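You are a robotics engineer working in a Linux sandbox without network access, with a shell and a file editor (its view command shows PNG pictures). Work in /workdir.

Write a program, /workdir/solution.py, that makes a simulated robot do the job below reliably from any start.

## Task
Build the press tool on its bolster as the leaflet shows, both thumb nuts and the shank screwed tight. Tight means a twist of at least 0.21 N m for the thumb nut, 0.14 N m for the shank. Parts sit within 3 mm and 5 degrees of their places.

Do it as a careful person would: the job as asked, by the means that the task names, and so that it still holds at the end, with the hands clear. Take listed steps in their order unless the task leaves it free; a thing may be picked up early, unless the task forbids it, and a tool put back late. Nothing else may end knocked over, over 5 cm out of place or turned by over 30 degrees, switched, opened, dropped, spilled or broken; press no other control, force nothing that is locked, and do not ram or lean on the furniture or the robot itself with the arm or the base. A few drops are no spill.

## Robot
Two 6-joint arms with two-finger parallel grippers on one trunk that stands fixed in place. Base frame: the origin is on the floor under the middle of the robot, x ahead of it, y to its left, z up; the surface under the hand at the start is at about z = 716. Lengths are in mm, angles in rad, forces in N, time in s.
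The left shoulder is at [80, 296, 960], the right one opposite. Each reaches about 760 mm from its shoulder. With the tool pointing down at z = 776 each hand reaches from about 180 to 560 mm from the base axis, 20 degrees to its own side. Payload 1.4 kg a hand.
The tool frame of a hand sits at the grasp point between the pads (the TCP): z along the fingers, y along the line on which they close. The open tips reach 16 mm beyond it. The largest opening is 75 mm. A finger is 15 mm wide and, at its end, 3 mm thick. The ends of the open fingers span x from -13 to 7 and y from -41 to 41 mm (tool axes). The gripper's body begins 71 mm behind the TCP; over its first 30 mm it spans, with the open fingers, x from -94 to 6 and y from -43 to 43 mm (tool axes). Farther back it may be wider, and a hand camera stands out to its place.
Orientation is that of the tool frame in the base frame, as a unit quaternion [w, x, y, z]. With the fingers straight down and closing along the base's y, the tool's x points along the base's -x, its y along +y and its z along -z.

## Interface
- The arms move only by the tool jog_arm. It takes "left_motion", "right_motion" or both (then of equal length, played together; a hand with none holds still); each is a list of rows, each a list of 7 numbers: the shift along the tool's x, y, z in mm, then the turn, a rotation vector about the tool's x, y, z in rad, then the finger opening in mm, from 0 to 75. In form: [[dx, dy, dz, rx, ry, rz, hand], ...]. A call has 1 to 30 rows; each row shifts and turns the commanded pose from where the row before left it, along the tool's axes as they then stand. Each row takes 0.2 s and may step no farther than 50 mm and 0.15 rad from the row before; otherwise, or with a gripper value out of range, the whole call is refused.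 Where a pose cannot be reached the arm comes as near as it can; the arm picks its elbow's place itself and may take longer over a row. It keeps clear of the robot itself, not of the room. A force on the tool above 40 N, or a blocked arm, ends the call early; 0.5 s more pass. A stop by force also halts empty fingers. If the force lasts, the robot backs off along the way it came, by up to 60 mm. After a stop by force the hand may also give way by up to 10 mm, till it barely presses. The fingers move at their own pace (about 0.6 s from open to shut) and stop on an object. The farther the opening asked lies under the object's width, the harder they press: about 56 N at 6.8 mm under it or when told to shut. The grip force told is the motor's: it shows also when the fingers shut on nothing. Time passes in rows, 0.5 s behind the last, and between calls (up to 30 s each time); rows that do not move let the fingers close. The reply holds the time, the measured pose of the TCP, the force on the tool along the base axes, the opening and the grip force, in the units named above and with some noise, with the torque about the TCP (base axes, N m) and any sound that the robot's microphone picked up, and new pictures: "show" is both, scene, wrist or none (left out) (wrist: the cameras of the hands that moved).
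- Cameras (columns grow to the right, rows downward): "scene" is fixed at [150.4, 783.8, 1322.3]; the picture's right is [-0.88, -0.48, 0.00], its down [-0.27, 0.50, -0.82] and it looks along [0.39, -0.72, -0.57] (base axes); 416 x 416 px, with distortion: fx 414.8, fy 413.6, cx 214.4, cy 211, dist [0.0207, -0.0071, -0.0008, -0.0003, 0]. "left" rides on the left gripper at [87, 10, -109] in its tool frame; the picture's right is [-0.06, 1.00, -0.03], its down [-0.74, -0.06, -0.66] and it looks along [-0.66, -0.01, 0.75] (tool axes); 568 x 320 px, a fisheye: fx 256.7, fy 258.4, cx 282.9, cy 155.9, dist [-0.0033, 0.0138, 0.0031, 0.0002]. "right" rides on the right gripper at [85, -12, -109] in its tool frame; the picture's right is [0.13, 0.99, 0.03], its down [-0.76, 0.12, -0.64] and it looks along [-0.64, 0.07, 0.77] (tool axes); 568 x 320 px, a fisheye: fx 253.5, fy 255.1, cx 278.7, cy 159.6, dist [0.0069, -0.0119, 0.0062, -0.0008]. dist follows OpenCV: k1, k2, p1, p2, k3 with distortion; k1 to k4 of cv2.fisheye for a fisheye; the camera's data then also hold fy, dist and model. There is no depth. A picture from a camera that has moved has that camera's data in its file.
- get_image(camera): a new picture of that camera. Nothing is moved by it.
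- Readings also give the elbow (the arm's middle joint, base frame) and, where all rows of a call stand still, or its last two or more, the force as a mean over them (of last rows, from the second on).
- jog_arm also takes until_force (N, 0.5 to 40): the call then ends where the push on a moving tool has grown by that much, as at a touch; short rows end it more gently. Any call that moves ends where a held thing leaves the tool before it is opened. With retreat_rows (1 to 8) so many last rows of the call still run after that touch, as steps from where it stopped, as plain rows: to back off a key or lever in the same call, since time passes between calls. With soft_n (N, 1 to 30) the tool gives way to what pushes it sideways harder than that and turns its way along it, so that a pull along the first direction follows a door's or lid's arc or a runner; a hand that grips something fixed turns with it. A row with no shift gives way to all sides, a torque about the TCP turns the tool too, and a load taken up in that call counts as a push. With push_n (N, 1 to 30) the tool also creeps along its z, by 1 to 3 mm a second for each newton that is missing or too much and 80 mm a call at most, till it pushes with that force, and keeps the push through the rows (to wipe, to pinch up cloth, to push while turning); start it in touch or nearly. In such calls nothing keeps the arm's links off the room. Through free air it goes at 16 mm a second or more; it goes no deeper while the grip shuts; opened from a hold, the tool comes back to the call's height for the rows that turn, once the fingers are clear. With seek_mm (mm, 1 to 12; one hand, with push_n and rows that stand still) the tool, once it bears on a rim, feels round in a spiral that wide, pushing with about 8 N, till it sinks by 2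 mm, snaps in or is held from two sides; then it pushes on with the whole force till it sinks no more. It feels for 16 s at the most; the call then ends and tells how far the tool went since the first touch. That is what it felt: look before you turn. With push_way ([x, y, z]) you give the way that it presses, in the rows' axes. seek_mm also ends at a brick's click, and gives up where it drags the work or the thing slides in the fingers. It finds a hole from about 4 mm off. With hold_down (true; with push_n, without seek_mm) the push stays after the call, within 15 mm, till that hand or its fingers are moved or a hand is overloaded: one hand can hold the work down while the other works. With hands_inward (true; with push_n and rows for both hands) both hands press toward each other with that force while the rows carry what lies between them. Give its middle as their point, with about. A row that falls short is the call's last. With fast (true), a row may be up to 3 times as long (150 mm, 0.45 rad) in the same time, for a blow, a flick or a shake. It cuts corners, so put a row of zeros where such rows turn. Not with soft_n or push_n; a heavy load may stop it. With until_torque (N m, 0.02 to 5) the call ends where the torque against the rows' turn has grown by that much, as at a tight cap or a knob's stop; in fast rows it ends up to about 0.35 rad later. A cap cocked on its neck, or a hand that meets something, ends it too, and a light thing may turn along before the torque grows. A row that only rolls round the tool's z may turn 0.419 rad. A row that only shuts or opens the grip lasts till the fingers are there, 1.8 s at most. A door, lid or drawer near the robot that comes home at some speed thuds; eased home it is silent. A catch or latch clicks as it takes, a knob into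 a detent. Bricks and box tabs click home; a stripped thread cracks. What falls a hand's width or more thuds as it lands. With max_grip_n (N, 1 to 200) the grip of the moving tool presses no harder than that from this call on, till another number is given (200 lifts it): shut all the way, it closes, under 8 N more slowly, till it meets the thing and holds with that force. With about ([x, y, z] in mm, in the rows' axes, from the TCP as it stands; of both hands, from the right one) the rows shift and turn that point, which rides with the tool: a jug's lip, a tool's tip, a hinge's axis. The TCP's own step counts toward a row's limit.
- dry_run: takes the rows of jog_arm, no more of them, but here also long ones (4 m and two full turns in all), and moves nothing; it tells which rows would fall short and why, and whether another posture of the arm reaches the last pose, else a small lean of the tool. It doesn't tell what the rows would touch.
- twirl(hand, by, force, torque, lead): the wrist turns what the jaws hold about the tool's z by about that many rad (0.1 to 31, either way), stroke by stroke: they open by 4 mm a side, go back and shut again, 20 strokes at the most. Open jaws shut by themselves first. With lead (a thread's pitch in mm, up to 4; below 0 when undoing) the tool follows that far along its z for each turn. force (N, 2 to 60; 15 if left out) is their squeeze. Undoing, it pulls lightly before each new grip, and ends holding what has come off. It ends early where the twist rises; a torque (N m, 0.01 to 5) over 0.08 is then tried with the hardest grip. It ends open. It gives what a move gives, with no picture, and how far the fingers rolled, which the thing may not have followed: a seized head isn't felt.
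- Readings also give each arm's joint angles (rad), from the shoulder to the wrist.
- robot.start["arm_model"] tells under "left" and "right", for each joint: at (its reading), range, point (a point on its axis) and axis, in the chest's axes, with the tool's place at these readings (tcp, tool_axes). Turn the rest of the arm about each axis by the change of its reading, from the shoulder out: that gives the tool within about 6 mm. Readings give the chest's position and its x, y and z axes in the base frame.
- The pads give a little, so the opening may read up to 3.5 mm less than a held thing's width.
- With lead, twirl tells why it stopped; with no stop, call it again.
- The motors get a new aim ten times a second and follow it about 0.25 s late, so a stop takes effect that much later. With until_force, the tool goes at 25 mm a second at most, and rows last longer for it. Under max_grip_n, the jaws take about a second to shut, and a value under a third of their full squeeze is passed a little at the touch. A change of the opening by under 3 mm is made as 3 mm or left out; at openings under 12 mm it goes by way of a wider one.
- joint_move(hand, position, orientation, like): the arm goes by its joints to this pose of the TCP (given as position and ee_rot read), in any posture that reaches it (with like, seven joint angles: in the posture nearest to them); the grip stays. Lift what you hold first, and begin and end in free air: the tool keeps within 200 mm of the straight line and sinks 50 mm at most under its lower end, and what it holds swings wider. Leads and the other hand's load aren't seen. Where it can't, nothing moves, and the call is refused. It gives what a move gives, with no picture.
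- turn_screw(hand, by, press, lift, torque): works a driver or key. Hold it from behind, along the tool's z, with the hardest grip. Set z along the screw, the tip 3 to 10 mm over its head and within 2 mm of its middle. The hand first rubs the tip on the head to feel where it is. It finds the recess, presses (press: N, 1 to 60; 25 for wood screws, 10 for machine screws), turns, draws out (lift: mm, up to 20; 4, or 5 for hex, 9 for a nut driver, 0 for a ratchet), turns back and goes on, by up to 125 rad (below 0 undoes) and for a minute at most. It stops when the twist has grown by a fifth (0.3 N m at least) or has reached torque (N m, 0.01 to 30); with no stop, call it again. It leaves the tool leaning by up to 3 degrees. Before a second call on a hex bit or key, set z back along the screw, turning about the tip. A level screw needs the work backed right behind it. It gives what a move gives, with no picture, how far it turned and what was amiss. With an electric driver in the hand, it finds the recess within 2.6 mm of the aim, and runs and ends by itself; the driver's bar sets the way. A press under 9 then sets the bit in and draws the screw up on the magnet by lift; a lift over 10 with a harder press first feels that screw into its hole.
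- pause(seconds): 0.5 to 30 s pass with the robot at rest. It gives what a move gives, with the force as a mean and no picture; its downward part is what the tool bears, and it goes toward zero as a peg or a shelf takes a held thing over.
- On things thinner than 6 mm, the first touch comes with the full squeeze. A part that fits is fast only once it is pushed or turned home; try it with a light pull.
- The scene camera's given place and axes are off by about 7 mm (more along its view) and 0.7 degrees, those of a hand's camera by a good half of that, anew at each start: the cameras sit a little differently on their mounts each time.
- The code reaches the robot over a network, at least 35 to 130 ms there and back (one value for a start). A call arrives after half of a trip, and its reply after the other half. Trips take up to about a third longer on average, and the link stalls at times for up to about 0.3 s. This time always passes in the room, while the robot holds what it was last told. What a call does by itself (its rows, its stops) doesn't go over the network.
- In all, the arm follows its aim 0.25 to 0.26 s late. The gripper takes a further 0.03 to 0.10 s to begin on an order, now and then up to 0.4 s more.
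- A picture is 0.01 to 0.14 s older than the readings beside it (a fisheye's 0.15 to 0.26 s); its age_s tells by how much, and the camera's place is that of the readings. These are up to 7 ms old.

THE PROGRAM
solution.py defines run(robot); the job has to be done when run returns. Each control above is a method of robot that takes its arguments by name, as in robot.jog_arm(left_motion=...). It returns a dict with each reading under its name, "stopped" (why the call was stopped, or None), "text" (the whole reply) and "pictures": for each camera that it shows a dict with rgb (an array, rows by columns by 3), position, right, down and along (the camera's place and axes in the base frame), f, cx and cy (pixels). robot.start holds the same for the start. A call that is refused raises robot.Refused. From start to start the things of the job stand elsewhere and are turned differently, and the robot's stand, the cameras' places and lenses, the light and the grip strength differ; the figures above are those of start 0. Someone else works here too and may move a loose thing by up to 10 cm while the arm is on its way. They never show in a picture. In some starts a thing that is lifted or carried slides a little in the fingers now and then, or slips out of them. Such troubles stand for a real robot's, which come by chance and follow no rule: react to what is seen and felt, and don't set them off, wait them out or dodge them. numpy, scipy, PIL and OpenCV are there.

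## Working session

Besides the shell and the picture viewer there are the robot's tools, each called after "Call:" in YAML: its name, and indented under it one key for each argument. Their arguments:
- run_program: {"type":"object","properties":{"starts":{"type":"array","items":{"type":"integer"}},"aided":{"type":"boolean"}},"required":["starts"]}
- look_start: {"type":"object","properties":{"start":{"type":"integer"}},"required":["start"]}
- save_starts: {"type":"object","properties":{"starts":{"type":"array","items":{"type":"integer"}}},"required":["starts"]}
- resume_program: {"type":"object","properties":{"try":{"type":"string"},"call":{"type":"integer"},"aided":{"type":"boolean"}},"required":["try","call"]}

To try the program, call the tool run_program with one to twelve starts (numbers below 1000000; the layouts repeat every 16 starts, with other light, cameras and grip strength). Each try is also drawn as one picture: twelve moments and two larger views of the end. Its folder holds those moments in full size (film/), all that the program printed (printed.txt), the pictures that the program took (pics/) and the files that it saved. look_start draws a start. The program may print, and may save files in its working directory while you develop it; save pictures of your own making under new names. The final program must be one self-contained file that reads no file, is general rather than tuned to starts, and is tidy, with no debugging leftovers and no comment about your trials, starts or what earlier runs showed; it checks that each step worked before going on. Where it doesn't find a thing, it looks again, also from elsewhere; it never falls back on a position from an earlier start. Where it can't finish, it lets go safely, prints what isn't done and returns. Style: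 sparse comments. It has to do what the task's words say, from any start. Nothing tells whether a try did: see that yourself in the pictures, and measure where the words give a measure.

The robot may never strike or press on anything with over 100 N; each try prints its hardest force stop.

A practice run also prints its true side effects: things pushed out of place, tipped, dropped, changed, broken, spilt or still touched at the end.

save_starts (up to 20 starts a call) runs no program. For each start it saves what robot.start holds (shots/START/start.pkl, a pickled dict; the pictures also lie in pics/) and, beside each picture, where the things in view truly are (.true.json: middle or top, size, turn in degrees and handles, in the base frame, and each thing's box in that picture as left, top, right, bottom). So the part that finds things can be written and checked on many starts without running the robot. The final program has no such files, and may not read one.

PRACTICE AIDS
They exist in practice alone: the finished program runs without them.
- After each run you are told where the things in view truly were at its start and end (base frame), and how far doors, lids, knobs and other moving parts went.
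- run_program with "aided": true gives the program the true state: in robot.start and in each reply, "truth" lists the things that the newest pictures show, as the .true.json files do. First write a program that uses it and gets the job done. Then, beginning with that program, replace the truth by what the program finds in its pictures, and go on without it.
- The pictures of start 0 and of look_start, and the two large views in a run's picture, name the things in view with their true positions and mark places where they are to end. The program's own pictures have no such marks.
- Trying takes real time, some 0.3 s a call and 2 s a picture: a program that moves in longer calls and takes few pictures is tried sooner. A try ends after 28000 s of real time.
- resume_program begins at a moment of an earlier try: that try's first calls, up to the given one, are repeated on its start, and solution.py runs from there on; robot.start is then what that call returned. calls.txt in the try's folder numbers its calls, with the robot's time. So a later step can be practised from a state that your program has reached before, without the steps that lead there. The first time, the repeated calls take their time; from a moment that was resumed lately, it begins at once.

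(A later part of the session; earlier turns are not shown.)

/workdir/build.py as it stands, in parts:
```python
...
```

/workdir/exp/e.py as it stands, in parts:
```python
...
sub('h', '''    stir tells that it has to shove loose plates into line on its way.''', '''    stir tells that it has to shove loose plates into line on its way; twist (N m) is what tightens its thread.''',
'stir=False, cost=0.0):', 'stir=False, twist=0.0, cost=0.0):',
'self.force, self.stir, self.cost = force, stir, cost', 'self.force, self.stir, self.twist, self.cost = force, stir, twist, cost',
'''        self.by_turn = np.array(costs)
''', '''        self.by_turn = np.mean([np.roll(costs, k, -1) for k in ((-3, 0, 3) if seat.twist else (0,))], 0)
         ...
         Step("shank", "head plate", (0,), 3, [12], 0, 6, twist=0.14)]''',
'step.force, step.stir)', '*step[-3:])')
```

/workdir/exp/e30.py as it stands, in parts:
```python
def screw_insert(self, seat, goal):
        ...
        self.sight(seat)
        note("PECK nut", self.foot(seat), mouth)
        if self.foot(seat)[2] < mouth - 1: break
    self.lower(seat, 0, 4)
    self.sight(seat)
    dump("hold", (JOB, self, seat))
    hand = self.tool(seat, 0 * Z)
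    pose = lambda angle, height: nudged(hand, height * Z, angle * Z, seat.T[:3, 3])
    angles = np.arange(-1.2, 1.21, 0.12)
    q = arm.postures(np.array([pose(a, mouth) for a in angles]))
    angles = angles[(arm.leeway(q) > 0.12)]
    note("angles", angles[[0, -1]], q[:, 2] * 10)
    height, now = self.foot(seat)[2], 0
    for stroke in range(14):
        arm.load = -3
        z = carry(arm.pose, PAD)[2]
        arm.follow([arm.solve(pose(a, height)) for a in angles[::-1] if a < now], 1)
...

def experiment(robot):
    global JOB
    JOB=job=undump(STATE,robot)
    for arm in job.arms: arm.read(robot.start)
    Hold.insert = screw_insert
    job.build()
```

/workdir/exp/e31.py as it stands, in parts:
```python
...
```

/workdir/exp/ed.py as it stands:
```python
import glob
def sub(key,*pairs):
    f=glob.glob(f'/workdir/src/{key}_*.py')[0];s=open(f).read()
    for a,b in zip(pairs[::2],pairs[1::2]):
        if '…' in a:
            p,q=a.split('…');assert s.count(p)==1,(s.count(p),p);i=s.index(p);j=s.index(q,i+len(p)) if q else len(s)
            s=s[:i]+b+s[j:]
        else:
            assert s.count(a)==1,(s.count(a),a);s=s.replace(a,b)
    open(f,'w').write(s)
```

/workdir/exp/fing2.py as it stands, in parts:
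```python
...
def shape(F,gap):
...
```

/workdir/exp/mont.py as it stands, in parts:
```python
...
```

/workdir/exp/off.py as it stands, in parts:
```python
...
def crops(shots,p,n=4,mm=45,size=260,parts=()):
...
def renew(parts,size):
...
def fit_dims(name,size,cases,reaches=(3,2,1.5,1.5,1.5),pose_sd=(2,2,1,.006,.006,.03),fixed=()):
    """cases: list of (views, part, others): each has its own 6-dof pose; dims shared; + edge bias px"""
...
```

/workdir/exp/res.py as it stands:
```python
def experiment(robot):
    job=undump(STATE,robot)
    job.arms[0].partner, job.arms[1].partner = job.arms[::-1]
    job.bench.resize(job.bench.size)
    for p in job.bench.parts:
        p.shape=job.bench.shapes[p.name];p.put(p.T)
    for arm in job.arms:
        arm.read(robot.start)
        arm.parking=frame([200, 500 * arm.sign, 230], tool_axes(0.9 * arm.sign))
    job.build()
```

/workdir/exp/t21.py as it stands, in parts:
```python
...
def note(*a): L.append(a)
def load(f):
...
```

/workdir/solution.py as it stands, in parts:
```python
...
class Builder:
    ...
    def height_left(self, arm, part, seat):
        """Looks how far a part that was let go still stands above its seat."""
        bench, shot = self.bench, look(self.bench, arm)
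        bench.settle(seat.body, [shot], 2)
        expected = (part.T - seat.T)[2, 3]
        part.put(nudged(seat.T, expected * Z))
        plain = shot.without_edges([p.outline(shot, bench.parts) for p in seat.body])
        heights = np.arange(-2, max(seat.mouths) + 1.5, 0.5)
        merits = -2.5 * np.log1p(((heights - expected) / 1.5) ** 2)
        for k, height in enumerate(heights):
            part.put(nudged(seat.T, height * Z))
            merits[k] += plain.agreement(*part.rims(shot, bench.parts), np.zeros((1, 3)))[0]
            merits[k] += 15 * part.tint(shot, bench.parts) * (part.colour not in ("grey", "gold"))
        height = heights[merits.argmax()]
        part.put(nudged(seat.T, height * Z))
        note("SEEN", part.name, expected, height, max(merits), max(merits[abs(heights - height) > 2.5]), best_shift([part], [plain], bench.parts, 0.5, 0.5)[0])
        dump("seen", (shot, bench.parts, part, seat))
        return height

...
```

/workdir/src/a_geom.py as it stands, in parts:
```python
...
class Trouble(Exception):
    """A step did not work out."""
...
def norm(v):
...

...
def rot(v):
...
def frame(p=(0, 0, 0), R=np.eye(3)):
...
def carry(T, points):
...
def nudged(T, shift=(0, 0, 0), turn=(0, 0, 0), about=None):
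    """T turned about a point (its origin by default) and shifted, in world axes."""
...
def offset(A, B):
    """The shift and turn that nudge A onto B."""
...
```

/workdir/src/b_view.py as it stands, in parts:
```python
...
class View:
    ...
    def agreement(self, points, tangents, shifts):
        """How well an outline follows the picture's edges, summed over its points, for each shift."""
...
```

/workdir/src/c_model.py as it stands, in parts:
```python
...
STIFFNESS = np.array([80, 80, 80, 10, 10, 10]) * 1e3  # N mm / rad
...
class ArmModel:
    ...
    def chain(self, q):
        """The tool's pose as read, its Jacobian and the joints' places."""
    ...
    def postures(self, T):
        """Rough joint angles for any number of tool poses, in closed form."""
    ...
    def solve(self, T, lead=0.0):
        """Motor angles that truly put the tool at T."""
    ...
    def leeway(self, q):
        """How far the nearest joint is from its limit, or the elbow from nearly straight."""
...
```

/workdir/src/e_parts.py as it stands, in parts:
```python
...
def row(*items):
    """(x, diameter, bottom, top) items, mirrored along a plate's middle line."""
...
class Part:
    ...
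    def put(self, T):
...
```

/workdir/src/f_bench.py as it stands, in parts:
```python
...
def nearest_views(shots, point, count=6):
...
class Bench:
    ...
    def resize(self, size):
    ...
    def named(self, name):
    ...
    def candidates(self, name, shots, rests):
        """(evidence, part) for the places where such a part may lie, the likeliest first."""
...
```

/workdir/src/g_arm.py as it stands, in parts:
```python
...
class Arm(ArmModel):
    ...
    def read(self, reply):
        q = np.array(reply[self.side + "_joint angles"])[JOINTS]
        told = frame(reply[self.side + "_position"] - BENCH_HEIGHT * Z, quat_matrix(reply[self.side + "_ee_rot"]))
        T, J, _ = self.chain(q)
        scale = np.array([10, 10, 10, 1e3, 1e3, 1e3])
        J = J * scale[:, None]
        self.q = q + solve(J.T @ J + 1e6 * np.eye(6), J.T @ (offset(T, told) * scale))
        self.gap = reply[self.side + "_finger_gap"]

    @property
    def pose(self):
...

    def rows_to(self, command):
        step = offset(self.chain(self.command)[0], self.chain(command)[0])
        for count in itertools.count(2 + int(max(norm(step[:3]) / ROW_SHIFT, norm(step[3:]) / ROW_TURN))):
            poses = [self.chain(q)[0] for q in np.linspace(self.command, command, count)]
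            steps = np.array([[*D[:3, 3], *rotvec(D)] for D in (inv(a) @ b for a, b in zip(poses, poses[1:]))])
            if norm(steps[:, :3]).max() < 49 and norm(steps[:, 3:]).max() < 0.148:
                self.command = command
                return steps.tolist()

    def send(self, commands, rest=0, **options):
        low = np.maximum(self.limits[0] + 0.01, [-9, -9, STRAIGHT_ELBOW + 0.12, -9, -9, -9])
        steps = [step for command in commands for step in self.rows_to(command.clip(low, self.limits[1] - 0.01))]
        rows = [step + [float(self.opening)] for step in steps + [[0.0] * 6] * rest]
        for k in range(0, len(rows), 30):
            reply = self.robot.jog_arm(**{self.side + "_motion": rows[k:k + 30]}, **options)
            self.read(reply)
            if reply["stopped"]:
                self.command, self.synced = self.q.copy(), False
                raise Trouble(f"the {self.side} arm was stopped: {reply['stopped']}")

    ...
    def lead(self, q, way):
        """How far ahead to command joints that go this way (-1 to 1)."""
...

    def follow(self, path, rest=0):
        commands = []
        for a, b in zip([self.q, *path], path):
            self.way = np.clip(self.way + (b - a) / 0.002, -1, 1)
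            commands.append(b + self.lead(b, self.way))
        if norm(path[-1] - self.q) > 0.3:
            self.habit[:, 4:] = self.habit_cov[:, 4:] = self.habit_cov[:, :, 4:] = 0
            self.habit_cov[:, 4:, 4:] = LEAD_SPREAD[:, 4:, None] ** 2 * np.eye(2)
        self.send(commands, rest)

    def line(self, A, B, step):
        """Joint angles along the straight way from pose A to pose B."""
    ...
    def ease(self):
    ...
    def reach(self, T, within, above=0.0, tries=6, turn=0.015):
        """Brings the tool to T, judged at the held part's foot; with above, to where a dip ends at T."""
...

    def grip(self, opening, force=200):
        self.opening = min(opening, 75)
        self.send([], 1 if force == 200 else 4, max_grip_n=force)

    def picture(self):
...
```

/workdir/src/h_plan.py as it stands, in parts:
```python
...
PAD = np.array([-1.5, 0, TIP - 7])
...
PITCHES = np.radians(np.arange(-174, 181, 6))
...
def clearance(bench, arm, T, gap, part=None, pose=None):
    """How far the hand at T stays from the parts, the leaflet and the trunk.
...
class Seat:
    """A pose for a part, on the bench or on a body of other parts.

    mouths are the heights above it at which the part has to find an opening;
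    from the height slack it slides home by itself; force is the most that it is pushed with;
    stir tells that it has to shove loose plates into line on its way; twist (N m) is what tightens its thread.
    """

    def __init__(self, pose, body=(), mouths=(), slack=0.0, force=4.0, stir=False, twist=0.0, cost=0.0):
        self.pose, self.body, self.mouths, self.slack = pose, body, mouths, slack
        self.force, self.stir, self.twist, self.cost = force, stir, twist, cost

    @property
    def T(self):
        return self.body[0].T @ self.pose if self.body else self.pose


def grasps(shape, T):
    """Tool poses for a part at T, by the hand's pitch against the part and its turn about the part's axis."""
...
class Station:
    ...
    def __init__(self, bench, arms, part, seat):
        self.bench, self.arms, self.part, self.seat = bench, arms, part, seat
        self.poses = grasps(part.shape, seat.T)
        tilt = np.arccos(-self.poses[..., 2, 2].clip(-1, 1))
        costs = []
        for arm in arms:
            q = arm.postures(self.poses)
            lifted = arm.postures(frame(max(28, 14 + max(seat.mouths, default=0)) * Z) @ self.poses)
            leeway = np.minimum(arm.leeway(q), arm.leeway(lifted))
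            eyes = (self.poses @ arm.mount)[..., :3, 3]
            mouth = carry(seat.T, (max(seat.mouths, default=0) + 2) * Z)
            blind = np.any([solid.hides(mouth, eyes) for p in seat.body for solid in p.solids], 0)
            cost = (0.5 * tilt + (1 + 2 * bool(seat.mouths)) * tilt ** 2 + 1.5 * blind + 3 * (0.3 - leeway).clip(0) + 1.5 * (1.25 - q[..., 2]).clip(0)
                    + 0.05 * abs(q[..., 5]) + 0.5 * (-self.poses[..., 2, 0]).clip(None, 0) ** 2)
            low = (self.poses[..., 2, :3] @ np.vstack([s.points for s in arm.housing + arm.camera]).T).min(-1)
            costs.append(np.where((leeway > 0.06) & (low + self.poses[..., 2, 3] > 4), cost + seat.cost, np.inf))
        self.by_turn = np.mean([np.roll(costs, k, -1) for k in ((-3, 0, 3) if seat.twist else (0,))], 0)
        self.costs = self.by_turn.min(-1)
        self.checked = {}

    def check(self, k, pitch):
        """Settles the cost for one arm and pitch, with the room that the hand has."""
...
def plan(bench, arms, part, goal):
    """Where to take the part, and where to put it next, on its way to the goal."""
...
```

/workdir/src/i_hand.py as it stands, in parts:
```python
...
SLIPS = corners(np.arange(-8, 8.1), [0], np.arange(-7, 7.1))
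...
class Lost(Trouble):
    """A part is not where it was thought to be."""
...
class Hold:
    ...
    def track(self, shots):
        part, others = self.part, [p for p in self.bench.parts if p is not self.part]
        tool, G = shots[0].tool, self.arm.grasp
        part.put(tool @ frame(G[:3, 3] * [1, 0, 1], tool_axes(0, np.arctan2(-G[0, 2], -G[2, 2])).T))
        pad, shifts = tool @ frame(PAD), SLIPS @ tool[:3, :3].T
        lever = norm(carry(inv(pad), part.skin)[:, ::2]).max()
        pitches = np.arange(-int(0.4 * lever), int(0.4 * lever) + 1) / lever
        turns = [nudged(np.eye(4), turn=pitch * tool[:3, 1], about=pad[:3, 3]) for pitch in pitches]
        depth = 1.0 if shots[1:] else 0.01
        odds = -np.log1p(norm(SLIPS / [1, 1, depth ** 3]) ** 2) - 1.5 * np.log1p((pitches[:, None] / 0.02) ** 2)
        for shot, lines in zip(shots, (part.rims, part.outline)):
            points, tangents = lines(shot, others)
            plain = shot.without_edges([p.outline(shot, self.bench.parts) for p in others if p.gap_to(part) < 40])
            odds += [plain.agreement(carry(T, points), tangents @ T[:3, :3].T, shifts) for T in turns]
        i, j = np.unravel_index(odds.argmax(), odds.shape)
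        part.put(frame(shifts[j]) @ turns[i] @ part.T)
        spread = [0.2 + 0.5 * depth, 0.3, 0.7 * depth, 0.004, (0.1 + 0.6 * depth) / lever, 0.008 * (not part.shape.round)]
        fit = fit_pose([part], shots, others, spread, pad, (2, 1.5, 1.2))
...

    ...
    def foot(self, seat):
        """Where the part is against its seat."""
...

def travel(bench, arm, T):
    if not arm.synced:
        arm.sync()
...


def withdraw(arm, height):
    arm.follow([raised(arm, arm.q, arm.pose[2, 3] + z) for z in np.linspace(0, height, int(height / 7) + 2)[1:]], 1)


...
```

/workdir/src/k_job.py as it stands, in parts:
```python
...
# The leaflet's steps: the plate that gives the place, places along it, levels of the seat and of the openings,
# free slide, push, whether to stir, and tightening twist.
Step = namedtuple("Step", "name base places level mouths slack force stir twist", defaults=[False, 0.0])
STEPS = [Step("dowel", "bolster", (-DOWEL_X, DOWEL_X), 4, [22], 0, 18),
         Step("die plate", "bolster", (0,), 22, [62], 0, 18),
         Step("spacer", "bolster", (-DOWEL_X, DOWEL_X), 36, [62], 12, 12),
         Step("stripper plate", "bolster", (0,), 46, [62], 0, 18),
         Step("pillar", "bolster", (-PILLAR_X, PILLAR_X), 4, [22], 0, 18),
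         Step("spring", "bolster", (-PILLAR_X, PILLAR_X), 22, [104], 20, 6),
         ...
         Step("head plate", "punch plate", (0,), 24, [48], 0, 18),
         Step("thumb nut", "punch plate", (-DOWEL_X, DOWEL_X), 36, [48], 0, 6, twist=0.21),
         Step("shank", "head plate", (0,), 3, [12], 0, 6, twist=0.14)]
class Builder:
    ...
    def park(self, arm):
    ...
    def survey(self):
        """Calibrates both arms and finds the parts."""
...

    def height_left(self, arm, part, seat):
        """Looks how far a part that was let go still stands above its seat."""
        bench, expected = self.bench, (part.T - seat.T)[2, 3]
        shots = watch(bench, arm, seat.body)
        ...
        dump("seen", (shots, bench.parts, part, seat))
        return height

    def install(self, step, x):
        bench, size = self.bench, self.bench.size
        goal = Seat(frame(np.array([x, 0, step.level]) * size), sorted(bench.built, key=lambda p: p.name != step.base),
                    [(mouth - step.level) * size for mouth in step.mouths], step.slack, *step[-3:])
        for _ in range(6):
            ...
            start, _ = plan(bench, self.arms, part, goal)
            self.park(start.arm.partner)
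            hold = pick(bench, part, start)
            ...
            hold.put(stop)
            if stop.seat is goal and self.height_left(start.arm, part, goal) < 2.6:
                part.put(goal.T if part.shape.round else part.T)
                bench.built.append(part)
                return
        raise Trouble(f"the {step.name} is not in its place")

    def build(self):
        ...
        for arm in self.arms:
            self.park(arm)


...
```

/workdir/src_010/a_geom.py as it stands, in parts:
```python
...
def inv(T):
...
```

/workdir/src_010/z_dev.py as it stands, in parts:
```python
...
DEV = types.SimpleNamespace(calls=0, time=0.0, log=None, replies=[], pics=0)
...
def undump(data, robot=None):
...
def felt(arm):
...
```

View /workdir/pics/v1.png

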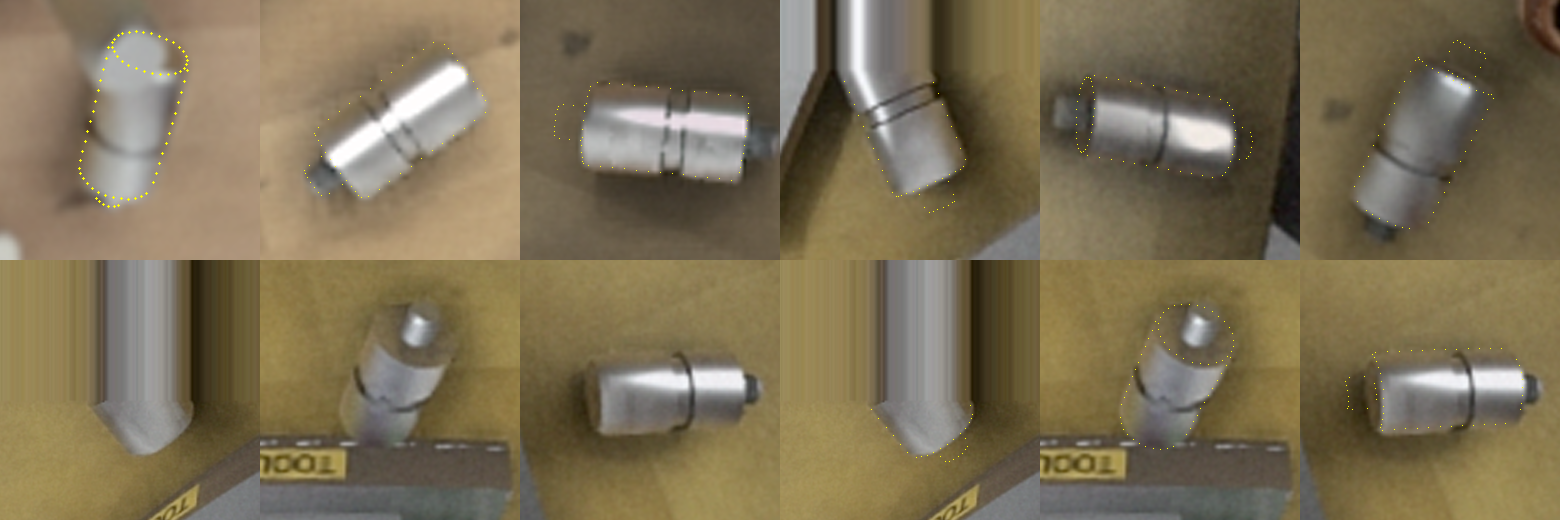

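```bash
cd /workdir/exp && export OMP_NUM_THREADS=1 && python - <<'EOF'
from ed import sub
sub('e','row((0, 27.6, 5, 16), (0, 19, 0, 5)), row((0, 9.2, 0, 16))','row((0, 27.5, 4.8, 15.6), (0, 18.5, 0, 4.8)), row((0, 8.9, 0, 15.6))',
 'row((0, 24, 9, 53.5), (0, 9.8, 0, 9))','row((0, 24, 10, 54), (0, 24.3, 26, 30), (0, 9.8, 0, 10))',
 'row((0, 23, 6, 20), (0, 19, 20, 24), (0, 30, 0, 6))','row((0, 22.6, 5.5, 19.5), (0, 17.5, 19.5, 24), (0, 30.2, 0, 5.5))')
sub('f','about=parts[0].centre)','about=parts[0].solids[0].centre)')
EOF
cat > t24.py <<'EOF'
exec(open('/workdir/exp/off.py').read())
C=[];S=[];ims=[]
for s in (3,5,7,9,10,11):
    job,shots=undump(open(glob.glob(f'../runs/020_start{s}/*survey.pkl')[0],'rb').read());b=job.bench;b.resize(b.size);renew(b.parts,b.size)
    b.parts.remove(b.named('shank')[0]);c=b.candidates('shank',shots,[1]);print([round(e,2) for e,_ in c[:2]]);p=c[0][1];b.parts.append(p)
    C.append((nearest_views(shots,p.centre,6),p,b.parts));S.append(b.size)
fit_dims('shank',S,C,pose_sd=(2,2,1,.03,.03,.03))
for v,p,_ in C: ims+=crops(v,p.centre,2,40,230,[p])
cv2.imwrite('../pics/v1.png',np.vstack([np.hstack(ims[::2]),np.hstack(ims[1::2])]))
EOF
python t24.py
```

```text
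[np.float64(0.26), np.float64(0.06)]
[np.float64(0.28)]
[np.float64(0.28)]
[np.float64(0.36)]
[np.float64(0.29)]
[np.float64(0.19)]
shank 6 ro24>24.38(0.05) z10>9.92(0.06) z54>54.42(0.07) ro24.3>25.12(0.11) z26>25.63(0.07) z30>30.67(0.07) ro9.8>8.69(0.11) bias -0.03 rms 0.22
```

View /workdir/pics/v1.png

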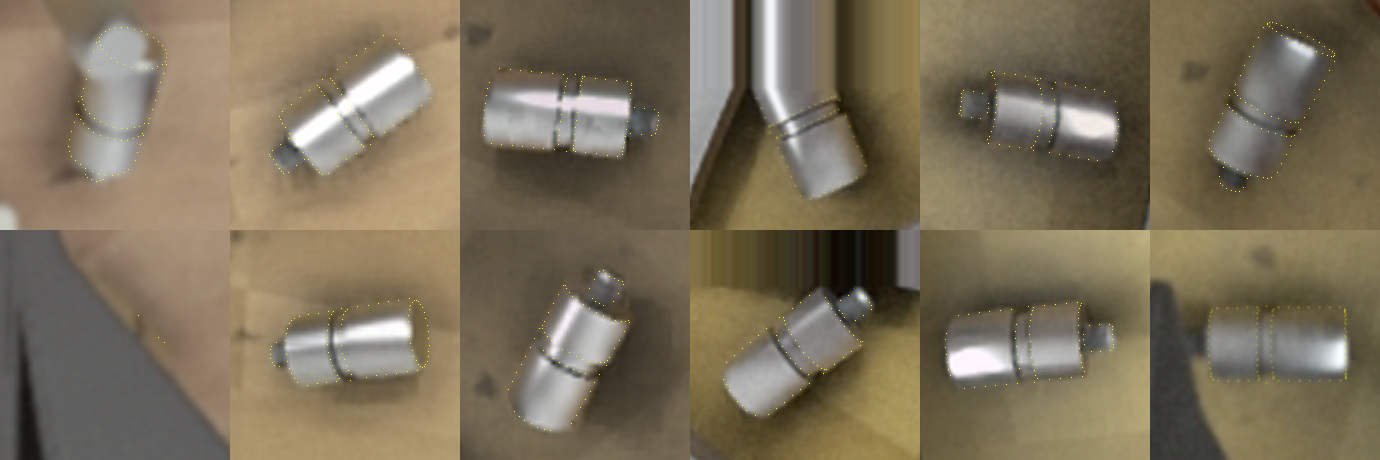

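```bash
cd /workdir/exp && export OMP_NUM_THREADS=1 && python - <<'EOF'
from ed import sub
sub('e','row((0, 24, 10, 54), (0, 24.3, 26, 30), (0, 9.8, 0, 10))','row((0, 24, 10, 54.2), (0, 24.5, 26, 30.3), (0, 9.5, 0, 10))')
sub('k','(0,), 3, [12]','(0,), 2, [12]')
EOF
cat > t25.py <<'EOF'
exec(open('/workdir/exp/off.py').read())
job,hold,seat=undump(open('../runs/024_start9/0965_hold.pkl','rb').read());arm=hold.arm
R=pickle.load(open('../runs/024_start9/replies.pkl','rb'))
T=arm.chain(arm.command)[0];qc=arm.command.copy()
for n,name,k,o in R:
    if n<=965 or 'left_motion' not in k: continue
    for r in k['left_motion']: T=T@frame(r[:3],rot(r[3:6]))
    arm.read(o);qc=arm.q.copy()
    for _ in range(8):
        A,J,_=arm.chain(qc);qc+=solve(J,offset(A,T))
    J=arm.chain(arm.q)[1];tau=J.T@np.r_[o['left_ft_force'],np.array(o['left_torque'])*1e3]
    if len(k['left_motion'])>15 and n<1030: print(n,len(k['left_motion']),round(o['time']-t,1),((qc-arm.q)*1e3).round(),(-tau/STIFFNESS*1e3).round())
    t=o['time']
print(R[40][3]['text'][:900])
EOF
python t25.py
```

```text
969 20 4.6 [  9.  23. -14.   0.  14.  28.] [  14.  -38.  -61. -425.  -18.   84.]
975 21 4.9 [ -7.  57. -37.  29. -11. -22.] [ -16.  -11.  -39. -349.   23.  -67.]
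978 21 4.9 [  7.  28. -20.   3.  10.  29.] [  18.  -21.  -37. -264.  -30.   66.]
982 21 4.8 [-10.  35.   5.   2.   1. -24.] [ -22.  -25.  -49. -397.   44.  -79.]
985 21 4.8 [  6.  29. -25.  10.  15.  33.] [  16.  -26.  -55. -424.  -21.   92.]
993 21 4.8 [-11.  39.  -4.  11.  -4. -25.] [ -15.  -18.  -43. -375.   27.  -76.]
996 21 4.8 [  7.  27. -18.   1.  10.  34.] [  16.  -33.  -56. -395.  -20.   85.]
1000 21 4.8 [-16.  54. -23.  26.   9. -28.] [ -17.   -9.  -35. -324.   35.  -67.]
1003 21 4.8 [  6.  30. -23.   8.  10.  32.] [  18.  -34.  -59. -427.  -28.   89.]
1010 21 4.8 [-11.  41.  -1.  10.   3. -26.] [ -19.  -16.  -43. -377.   38.  -71.]
1013 21 4.8 [ 8. 19. -4. -3. 15. 32.] [  10.  -34.  -57. -418.   -8.   83.]
1017 21 4.8 [-10.  49. -28.  30. -10. -26.] [ -17.  -14.  -37. -321.   32.  -67.]
1020 21 4.8 [ 6. 15.  8. -9. 11. 35.] [  14.  -23.  -45. -350.  -16.   77.]
1028 21 4.8 [-11.  39.  -3.  14.   9. -20.] [ -16.  -10.  -37. -343.   33.  -69.]
time: 1520.0
left_position: [437.5, -72.7, 847.7]
left_ee_rot: [0.192, -0.165, 0.967, 0.008]
left_ft_force: [1.6, 1.9, 0.9]
left_torque: [-0.17, 0.05, -0.24]
left_finger_gap: 36.7
left_finger_force: 0.0
left_joint angles: [0.81, 1.028, 0.0, 0.806, 1.098, 1.899, 1.112]
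left_elbow: [230.0, 122.1, 1096.1]
right_position: [338.4, -113.1, 902.1]
right_ee_rot: [0.272, -0.653, 0.67, 0.225]
right_ft_force: [-0.7, -0.8, 1.2]
right_torque: [0.15, -0.07, 0.05]
right_finger_gap: 0.0
right_finger_force: 37.5
right_joint angles: [0.394, 0.03, 0.0, 2.189, 0.52, 0.953, -1.021]
right_elbow: [86.0, -289.1, 1224.1]
left joints allow a turn about the tool's z of: [0.175, -0.873]
chest position: [-0.0, -0.0, 960.1]
chest axes: [[1.0, 0.0, 0.0], [0.0, 1.0, 0.0], [0.0, 0.0, 1.0]]
```

```bash
cd /workdir/exp && export OMP_NUM_THREADS=1 && sed -i "s/J=arm.chain(arm.q)\[1\];tau=/A,J,P=arm.chain(arm.q);J[:3]=cross(J[3:].T,carry(A,WRIST)-P).T;tau=/" t25.py && python t25.py | head -14
```

```text
969 20 4.6 [  9.  23. -14.   0.  14.  28.] [  10.    1.  -23. -120.   16.   10.]
975 21 4.9 [ -7.  57. -37.  29. -11. -22.] [ -12.   20.   -8. -103.  -19.   -3.]
978 21 4.9 [  7.  28. -20.   3.  10.  29.] [ 15.   3. -13. -72.  21.  16.]
982 21 4.8 [-10.  35.   5.   2.   1. -24.] [ -16.   10.  -14. -119.   -7.   -7.]
985 21 4.8 [  6.  29. -25.  10.  15.  33.] [  12.   12.  -17. -119.   24.   17.]
993 21 4.8 [-11.  39.  -4.  11.  -4. -25.] [ -10.   15.  -10. -110.  -11.   -8.]
996 21 4.8 [  7.  27. -18.   1.  10.  34.] [  13.    3.  -19. -106.   23.   13.]
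1000 21 4.8 [-16.  54. -23.  26.   9. -28.] [-12.  19.  -6. -96. -11.  -7.]
1003 21 4.8 [  6.  30. -23.   8.  10.  32.] [  15.    4.  -21. -122.   21.   14.]
1010 21 4.8 [-11.  41.  -1.  10.   3. -26.] [ -13.   17.   -9. -110.   -6.   -2.]
1013 21 4.8 [ 8. 19. -4. -3. 15. 32.] [   7.    4.  -19. -116.   17.   11.]
1017 21 4.8 [-10.  49. -28.  30. -10. -26.] [-12.  15.  -8. -92. -12.  -7.]
1020 21 4.8 [ 6. 15.  8. -9. 11. 35.] [ 11.   9. -13. -93.  24.  14.]
1028 21 4.8 [-11.  39.  -3.  14.   9. -20.] [ -10.   20.   -7. -102.   -8.   -7.]
```

```bash
cd /workdir/exp && python - <<'EOF'
from ed import sub
sub('g','''        self.gap = reply[self.side + "_finger_gap"]
''','''        self.gap = reply[self.side + "_finger_gap"]
        self.twist = -told[:3, 2] @ reply[self.side + "_torque"]
''')
sub('i','''            odds += [plain.agreement(carry(T, points), tangents @ T[:3, :3].T, shifts) for T in turns]
''','''            odds += [plain.agreement(carry(T, points), tangents @ T[:3, :3].T, shifts) for T in turns]
            odds -= len(points) * (0.015 * norm(SLIPS) + 0.008 * lever * abs(pitches)[:, None])
''')
s=open('e30.py').read()
a=s.index('    angles = np.arange');b=s.index('def experiment')
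s=s[:a]+'''    if norm(self.foot(seat)[:2]) > 2.5: raise Trouble("off")
    angles = np.arange(-1.4, 1.41, 0.125)
    q = arm.postures(np.array([pose(a, mouth) for a in angles]))
    angles = angles[(arm.leeway(q) > 0.3)]
    note("angles", angles[[0, -1]], q[:, 2] * 10)
    height, now = self.foot(seat)[2], 0
    for stroke in range(14):
        arm.load = -3
        z = carry(arm.pose, PAD)[2]
        arm.follow([arm.solve(pose(a, height)) for a in angles[::-1] if a < now], 1)
        lag = arm.command - arm.q - arm.lead(arm.q, arm.way)
        height += carry(arm.pose, PAD)[2] - z
        twist = arm.twist
        note("STROKE", stroke, height, lag * 1e3, twist, arm.gap, DEV.last[arm.side + "_finger_force"])
        arm.load = 0
        arm.ease()
        arm.grip(self.part.shape.width + 10)
        arm.held = None
        arm.follow([arm.solve(pose(a, height)) for a in angles[1:]], 1)
        self.part.put(nudged(seat.T, height * Z))
        height = JOB.height_left(arm, self.part, seat)
        arm.reach(pose(angles[-1], height), (2.5, 2.5, 1.5), tries=2, turn=0.1)
        now = angles[-1]
        if twist > 0.2 and height < 2: break
        arm.grip(0, 12)
        self.check()
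    arm.grip(0)
    for k in range(1, 14):
        arm.follow([arm.solve(pose(now - 0.03 * k, height))], 1)
        note("TIGHT", k, (arm.command - arm.q) * 1e3, arm.q[5] * 1e3, arm.twist, felt(arm))
    raise Trouble("end")

'''+s[b:]
s=s.replace("    for arm in job.arms","    job.bench.resize(job.bench.size)\n    for p in job.bench.parts:\n        p.shape=job.bench.shapes[p.name];p.put(p.T)\n    for arm in job.arms")
open('e30.py','w').write(s)
EOF
cd ..; python build.py exp/e30.py runs/023_start9/*state_end.pkl
```

```text
1926 lines 522382 bytes
```

Call:
resume_program:
  try: "023_start9"
  call: 929

```text
start 9: the program ran to its end; ended at 1706 s after 161 calls; force stops 0; side effects: pt nut1 is still touched; picture: runs/025_start9/film.png
truly, at the start (base frame, mm): guide pillar middle [488.0, 359.0, 771.0], turned -70.0 degrees; long dowel middle [524.0, 264.0, 751.0], turned -87.0 degrees; brass spacer middle [651.0, 324.0, 724.0], turned 97.0 degrees; pillar spring middle [342.0, 354.0, 740.0], turned 147.0 degrees; bronze guide bush middle [359.0, 435.0, 731.0], turned -35.0 degrees; guide pillar middle [506.0, 312.0, 771.0], turned 85.0 degrees; long dowel middle [541.0, 217.0, 751.0], turned -65.0 degrees; brass spacer middle [335.0, -114.0, 724.0], turned -9.0 degrees; pillar spring middle [719.0, 256.0, 740.0], turned 58.0 degrees; bronze guide bush middle [313.0, 451.0, 731.0], turned 50.0 degrees; die plate middle [326.0, -9.0, 726.0], turned -67.0 degrees; stripper plate middle [360.0, -368.0, 724.0], turned 91.0 degrees; punch plate middle [555.0, -341.0, 742.0], turned -105.0 degrees; thin punch middle [352.0, 165.0, 742.0], turned -26.0 degrees; thick punch middle [604.0, 438.0, 742.0], turned 134.0 degrees; thin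 punch middle [543.0, 23.0, 742.0], turned 144.0 degrees
truly, at the end (base frame, mm): guide pillar middle [463.0, 40.0, 771.0], turned -25.0 degrees; pillar spring middle [463.0, 40.0, 762.0], turned 35.0 degrees; bronze guide bush middle [452.0, -91.0, 795.0], turned -89.0 degrees; guide pillar middle [453.0, -91.0, 771.0], turned -115.0 degrees; brass spacer middle [456.0, -62.0, 759.0], turned -89.0 degrees; pillar spring middle [453.0, -91.0, 762.0], turned -23.0 degrees; bronze guide bush middle [463.0, 40.0, 795.0], turned 88.0 degrees; die plate middle [459.0, -25.0, 747.0], turned -94.0 degrees; stripper plate middle [458.0, -25.0, 768.0], turned -94.0 degrees; punch plate middle [458.0, -26.0, 812.0], turned 85.0 degrees; head plate middle [458.0, -27.0, 818.0], turned -94.0 degrees; thumb nut middle [455.0, -63.0, 835.0], turned -25.0 degrees; shank middle [367.0, 25.0, 731.0], turned -17.0 degrees; bolster middle [458.0, -25.0, 730.0], turned -94.0 degrees; press tool leaflet middle [740.0, -57.0, 846.0], turned -82.0 degrees; pin stand middle [489.0, 279.0, 731.0], turned -70.0 degrees
EXC <run_path>.Trouble: end
```

```bash
cd /workdir && ./lg 025_start9 | grep -E "GRIP|PECK|STROKE|angles|lower|!!|Error|SIGHT|SEEN|TIGHT|END" | sed 's/np.float64//g; s/np.int64//g; s/array//g' | cut -c1-150
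```

```text
[938 1476] GRIP thumb nut -0.87 [0.5 0.2 -0.3]
[948 1488] SIGHT [-2.9 -3.8 23.6] [-13.5 -12 -2.9]
[952 1491] SIGHT [-0.4 -2.2 17.2] [-12 -10.5 2.2]
[959 1502] SIGHT [0.1 0 7.5] [-9.2 -25.6 -9.2]
[959 1502] PECK nut [0.1 0 7.5] 11.64
[960 1504] lower 0.00 [0.5 0.5 7] [-1.7 -10.4 -8.8] [-7.7 6.8 3]
[961 1506] lower 4 [1 -0.1 7.1] [-3.2 -10.3 -5.8] [-2.1 2.5 10.2]
[963 1506] SIGHT [0.2 -0.1 7.5] [-9 -26.8 -4.2]
[963 1506] angles [-0.9 0.6] [3.6 5.4 6.5 7.2 7.8 8.3 8.6 8.9 9.1 9.2 9.2 9.2 9.1 8.9 8.6 8.2 7.7 7.1 6.3 5.2 3.1 2.3 2.3]
[964 1509] STROKE 0 7.33 [2.4 4.3 -14.9 8.6 -7.1 -7.1] 0.08 25.80 49.70
[969 1514] SEEN thumb nut 7.33 7.00 59.05 12.38 0.45 [-0.1 0 6.9] 0.74
[974 1526] STROKE 1 4.00 [1 -0.9 13.3 0.8 -5.8 -2.7] 0.12 26.00 13.80
[979 1531] SEEN thumb nut 4.00 6.50 50.59 13.11 0.42 [0.1 0 6.6] 0.72
[983 1540] STROKE 2 6.15 [0.6 -7.2 4.2 8.4 -7.9 -9.6] 0.07 26.00 14.10
[988 1545] SEEN thumb nut 6.15 6.50 58.27 10.63 0.47 [-0.1 -0.2 6.4] 0.75
[990 1552] STROKE 3 5.86 [-0.6 1.1 -8.7 12.8 -14.9 -11.4] 0.14 26.30 13.50
[995 1557] SEEN thumb nut 5.86 6.00 58.24 12.46 0.47 [0.1 -0.2 6] 0.74
[997 1563] STROKE 4 4.97 [1.1 -3.8 -0.2 0.7 -14 -13.1] 0.09 26.60 10.40
[1002 1568] SEEN thumb nut 4.97 5.50 55.15 9.74 0.45 [0.1 -0.4 5.7] 0.74
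[1004 1575] STROKE 5 4.79 [0.7 -5.8 5.3 0.9 -11.5 -12.1] 0.11 26.60 10.10
[1009 1580] SEEN thumb nut 4.79 5.50 56.97 9.39 0.46 [0 -0.2 5.4] 0.73
[1011 1586] STROKE 6 4.85 [-0.2 -8.8 11 -1.4 -10 -11.9] 0.16 26.30 13.30
[1016 1592] SEEN thumb nut 4.85 5.00 59.86 13.28 0.48 [0 -0.2 5.2] 0.77
[1018 1598] STROKE 7 4.24 [-0.4 -9.4 14.4 -5.7 -14.8 -8.6] 0.06 26.30 9.10
[1023 1603] SEEN thumb nut 4.24 5.00 53.76 9.27 0.42 [-0.2 -0.3 5.1] 0.73
[1026 1611] STROKE 8 4.45 [1.5 -7.9 12.6 -9.9 -14.2 -12.4] 0.12 26.30 8.50
[1031 1616] SEEN thumb nut 4.45 4.50 60.15 9.73 0.46 [-0.2 -0.1 4.7] 0.80
[1036 1627] STROKE 9 4.32 [-3.9 -6.4 -11.9 20.4 -9.9 -12.8] 0.09 26.30 10.00
[1041 1632] SEEN thumb nut 4.32 4.50 56.93 11.32 0.45 [-0.2 -0.1 4.5] 0.79
[1043 1639] STROKE 10 4.00 [-0.7 -2.5 0.1 8 -10.4 -11.3] 0.13 26.00 13.80
[1047 1644] !! again [1.9 0.2 -0.2 3.3 1.4 -7]
[1050 1646] SEEN thumb nut 4.00 4.00 58.98 11.88 0.46 [-0.1 -0.2 4.1] 0.79
[1052 1652] STROKE 11 3.51 [-1.5 -7 8.7 -0.1 -12.2 -13.4] 0.13 26.00 13.60
[1057 1658] SEEN thumb nut 3.51 3.50 60.58 13.23 0.47 [-0.1 -0.2 3.9] 0.75
[1061 1668] STROKE 12 2.56 [-2.1 -6.6 24.1 -11 -16.9 -14.3] 0.13 26.00 13.60
[1066 1674] SEEN thumb nut 2.56 3.50 57.80 8.18 0.47 [0 0 3.5] 0.80
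[1068 1680] STROKE 13 2.96 [-3.1 -22.5 33.6 -22.4 -21.8 -7.5] 0.05 26.30 13.50
[1073 1685] SEEN thumb nut 2.96 3.00 57.93 12.81 0.45 [0 -0.2 3.4] 0.76
[1078 1694] TIGHT 1 [-6.9 -37.3 39 -27 -30.5 -14.7] 728.03 0.01 (([10.6, -11.7, 2.4]), ([180., 30., 80]))
[1079 1695] TIGHT 2 [-6.5 -42.5 49.4 -36.1 -31 -18.9] 701.72 0.08 (([6.9, -7.6, -0.2]), ([0., 0., 90]))
[1080 1696] TIGHT 3 [-7.7 -41.7 48 -34.3 -31.4 -17.4] 669.78 0.13 (([11.3, -11 , 3]), ([0., 0., 140]))
[1081 1697] TIGHT 4 [-7.2 -38.8 42.4 -30.6 -31.8 -22.1] 644.16 0.14 (([10.9, -11.9, 2.2]), ([50., 70., 160]))
[1082 1698] TIGHT 5 [-7.2 -34.8 34.6 -24.2 -31.4 -17.4] 609.23 0.09 (([11.3, -11.7, 2.9]), ([40., 40., 110]))
[1083 1699] TIGHT 6 [-6 -16.3 41.1 -27.5 -29.3 -16.6] 578.24 0.11 (([7.4, -9.4, 5.4]), ([20., -10., 130]))
[1084 1700] TIGHT 7 [-6.9 -34.5 33.5 -22.9 -31.1 -19.6] 551.16 0.08 (([7.3, -7.2, 0.9]), ([80., 50., 110]))
[1085 1701] TIGHT 8 [-7.2 -5.2 41.1 -29.4 -29.8 -20.7] 522.30 0.16 (([4.8, -5.9, 3.3]), ([-60., 10., 150]))
[1086 1702] TIGHT 9 [-7.4 -31.6 28.9 -19.3 -29.3 -16.7] 488.39 0.10 (([10.6, -10.4, 2.4]), ([80., 80., 130]))
[1087 1703] TIGHT 10 [-8.4 29.5 31.3 -21.5 -30.3 -23.7] 465.51 0.16 (([-7.3, 6.5, 4.8]), ([-50., 60., 150]))
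[1088 1704] TIGHT 11 [-7.9 5.2 40.1 -26.9 -28.7 -20.7] 432.73 0.12 (([0.7, -0.4, 4.3]), ([-80., 80., 90]))
[1089 1705] TIGHT 12 [-7.4 -32.2 29.8 -19.8 -28.2 -17.1] 399.39 0.07 (([11.4, -11 , 1.5]), ([150., 110., 110]))
[1090 1706] TIGHT 13 [-7.7 29.5 33 -21.6 -29.5 -22.3] 374.93 0.17 (([3.3, -2.8, 6.1]), ([-40., 150., 140]))
[1090 1706] END wall 721.41
```

```bash
cd /workdir/exp && python - <<'EOF'
from ed import sub
sub('g','''    def rows_to(self, command):
        step = offset(self.chain(self.command)[0], self.chain(command)[0])
''','''    def rows_to(self, command, pace):
        step = offset(self.chain(self.command)[0], self.chain(command)[0]) / pace
''','''< 49 and norm(steps[:, 3:]).max() < 0.148:''','''< 49 * pace and norm(steps[:, 3:]).max() < 0.148 * pace:''',
'def send(self, commands, rest=0, **options):','def send(self, commands, rest=0, wait=0, **options):',
'''        steps = [step for command in commands for step in self.rows_to(command.clip(low, self.limits[1] - 0.01))]
        rows = [step + [float(self.opening)] for step in steps + [[0.0] * 6] * rest]
''','''        pace, still = 2.5 if options.get("fast") else 1, [[0.0] * 6]
        steps = [step for command in commands for step in self.rows_to(command.clip(low, self.limits[1] - 0.01), pace)]
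        rows = [step + [float(self.opening)] for step in still * wait + steps + still * rest]
''','def follow(self, path, rest=0):','def follow(self, path, rest=0, **options):','self.send(commands, rest)','self.send(commands, rest, **options)',
'''    def grip(self, opening, force=200):
        self.opening = min(opening, 75)
        self.send([], 1 if force == 200 else 4, max_grip_n=force)
''','''    def grip(self, opening):
        self.opening = min(opening, 75)
        self.send([], 1, max_grip_n=200)
''')
sub('h','; twist (N m) is what tightens its thread.','.','stir=False, twist=0.0, cost','stir=False, cost',
'self.force, self.stir, self.twist, self.cost = force, stir, twist, cost','self.force, self.stir, self.cost = force, stir, cost',
'np.mean([np.roll(costs, k, -1) for k in ((-3, 0, 3) if seat.twist else (0,))], 0)','np.array(costs)')
k=open('../src/k_job.py').read()
a=k.index('    def height_left');b=k.index('    def install')
import textwrap
hl=textwrap.dedent(k[a:b]).replace('def height_left(self, arm','def height_left(bench, arm').replace('bench, expected = self.bench, (part.T - seat.T)[2, 3]','expected = (part.T - seat.T)[2, 3]')
open('../src/k_job.py','w').write(k[:a]+k[b:])
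sub('i','def travel(bench, arm, T):',hl+'\ndef travel(bench, arm, T):','def withdraw(arm','''def park(bench, arm):
    if not arm.parked:
        travel(bench, arm, arm.parking)


def withdraw(arm''','    return height\n\n\ndef travel','    return (part.T - seat.T)[2, 3]\n\n\ndef travel')
sub('k','    def park(self, arm):…    def survey_poses','', 'self.park(start.arm.partner)','park(bench, start.arm.partner)','self.park(arm)','park(self.bench, arm)',
 'self.height_left(start.arm','height_left(bench, start.arm',
 'stir twist", defaults=[False, 0.0])','stir thread", defaults=[False, None])','push, whether to stir, and tightening twist.','push, whether to stir, and the thread (length, pitch, twist in N m) that takes it on from there.\nThread = namedtuple("Thread", "length pitch twist")',
 '36, [48], 0, 6, twist=0.21)','43.5, [48], 0, 6, thread=Thread(7.5, 1.25, 0.21))','2, [12], 0, 6, twist=0.14)','8, [12], 0, 6, thread=Thread(6, 1.5, 0.14))',
 '*step[-3:])','step.force, step.stir)',
'''                bench.built.append(part)
''','''                if step.thread:
                    Screwing(bench, self.arms, part, goal, step.thread).run()
                bench.built.append(part)
''')
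open('../src/j_screw.py','w').write('''# ---------------------------------------------------------------- screwing

LIGHT_GRIP = 12


class Screwing:
    """Runs a part down the thread that it stands on, in strokes about its axis, and tightens it."""

    def __init__(self, bench, arms, part, start, thread):
        length = thread.length * bench.size
        self.bench, self.part, self.thread, self.height = bench, part, thread, length
        self.seat = Seat(start.pose @ frame(-length * Z), start.body, [length + max(start.mouths)])
        self.opening = part.shape.width + 12
        sweeps = [(self.sweep(arm, poses), arm, pitch) for arm in arms
                  for pitch, poses in zip(PITCHES, grasps(part.shape, part.T)) if 0.15 < pitch < 0.8]
        self.tools, self.arm, _ = max(sweeps, key=lambda sweep: len(sweep[0]) - 12 * sweep[2])
        note("SWEEP", len(self.tools), self.arm.side, _)
        if len(self.tools) < 3:
            raise Trouble(f"no hand can turn the {part.name}")

    def sweep(self, arm, poses):
        """The longest clockwise run of the tool poses round the part that the arm can go through."""
        postures = arm.postures(poses)
        free = [arm.leeway(q) > 0.25 and abs(q[5]) < 1.6 and clearance(self.bench, arm, T, self.opening, self.part, self.part.T) > 2
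                for q, T in zip(postures, poses)]
        runs = [list(run) for ok, run in itertools.groupby(range(23, -25, -1), free.__getitem__) if ok]
        return inv(self.part.T) @ poses[max(runs, key=len, default=[])]

    def pose(self, tool, above=0.0):
        return nudged(self.seat.T, (self.height + above) * Z) @ tool

    def run(self):
        arm, bench = self.arm, self.bench
        park(bench, arm.partner)
        arm.opening = self.opening
        travel(bench, arm, self.pose(self.tools[0], 35))
        self.height = height_left(bench, arm, self.part, self.seat)
        arm.reach(self.pose(self.tools[0], 30), (2.5, 2.5, 5), tries=3, turn=0.1)
        arm.follow(arm.line(self.pose(self.tools[0], 30), self.pose(self.tools[0], 2), 6))
        advance = self.thread.pitch * bench.size * (len(self.tools) - 1) / 24
        twists = []
        for _ in range(14):
            for _ in range(int(np.clip(self.height, 0, 2.5) / advance) + 1):
                twists.append(self.stroke(3.0 * (self.height > self.thread.length - 1 and len(twists) % 4 < 2)))
                if twists[-1] > np.median(twists) + 0.12:
                    break
            before, self.height = self.height, height_left(bench, arm, self.part, self.seat)
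            seated = twists[-1] > np.median(twists) + 0.1 or before - self.height < 0.4 * advance
            if self.height < 1.5 and seated and self.tighten(np.median(twists[:10])):
                withdraw(arm, 40)
                return
        raise Trouble(f"the {self.part.name} does not tighten")

    def stroke(self, push):
        """One turn of the hand with a light grip, which slips once the part is home; returns the twist felt."""
        arm = self.arm
        arm.reach(self.pose(self.tools[0]), (3, 3, 2), tries=3, turn=0.15)
        path = [arm.solve(self.pose(tool)) for tool in self.tools]
        arm.opening, arm.load = 0, -push
        arm.follow(path[1:], wait=1, fast=True, max_grip_n=LIGHT_GRIP)
        twist, gap = arm.twist, arm.gap
        note("STROKE", self.height, (path[-1] - arm.q) * 1e3, twist, gap, DEV.last[arm.side + "_finger_force"])
        arm.opening, arm.load = self.opening, 0.0
        arm.follow(path[-2::-1], wait=1, fast=True)
        if gap < self.part.shape.width - 4:
            raise Lost(self.part)
        return twist

    def tighten(self, idle):
        """Twists harder step by step with the full grip; idle is the twist that the hand feels in a free turn."""
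        arm, T = self.arm, self.pose(self.tools[0])
        arm.reach(T, (2, 2, 1.5), tries=3, turn=0.05)
        arm.grip(0)
        T = arm.pose
        for k in range(1, 25):
            arm.follow([arm.solve(nudged(T, turn=-0.025 * k * Z, about=self.part.centre))])
            note("TIGHT", k, (arm.command - arm.q) * 1e3, offset(T, arm.pose)[5] * 1e3, arm.twist, idle, DEV.last[arm.side + "_finger_force"])
            if arm.twist - idle > DEV.limit.pop(0 if k == 99 else len(DEV.limit) - 1) if False else arm.twist - idle > DEV.limit[0]:
                break
        DEV.limit.pop(0)
        arm.ease()
        arm.grip(self.opening)
        return True


''')
sub('j','arm.twist - idle > DEV.limit.pop(0 if k == 99 else len(DEV.limit) - 1) if False else ','')
s=open('res.py').read()
open('e31.py','w').write(s.replace("    job.build()","    DEV.limit=[0.6,1.5,1.5]\n    job.build()"))
EOF
cd ..; cat > exp/t26.py <<'EOF'
exec(open('/workdir/exp/off.py').read())
def note(*a): print(*a)
job=undump(open('../runs/023_start9/0929_state_end.pkl','rb').read());b=job.bench;b.resize(b.size);renew(b.parts,b.size)
for step in STEPS[-2:]:
  for x in step.places:
    goal = Seat(frame(np.array([x, 0, step.level]) * b.size), sorted(b.built, key=lambda p: p.name != step.base),[4.],0,6)
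    part=[p for p in b.named(step.name) if p not in b.built][0]
    if step.name=='shank':
        part.put(nudged(part.T,turn=np.pi*Z,about=part.solids[0].centre));plan(b,job.arms,part,goal)
    part.put(goal.T);Screwing(b,job.arms,part,goal,step.thread);b.built.append(part)
EOF
cd exp; python t26.py | sed 's/np.float64//g; s/np.int64//g; s/array//g'; cd ..
sed -i 's/    DEV.limit=/    p=job.bench.named("shank")[0];p.put(nudged(p.T,turn=np.pi*Z,about=p.solids[0].centre))\n    DEV.limit=/' exp/e31.py;  python build.py exp/e31.py runs/023_start9/*state_end.pkl
```

```text
SWEEP 12 right 0.20943951023931956
SWEEP 13 left 0.20943951023931956
  way 8.63307221227532 [(([329.,  33.,  12.]), (1), -102, (0.58)), (([ 401., -168.,   12.]), (1), -102, (0.18)), (([ 401., -168.,   12.]), (1), -42, (1.14)), (([447., -24., 101.]), (1), -42, (2.73))]
SWEEP 7 right 0.20943951023931956
1972 lines 524981 bytes
```

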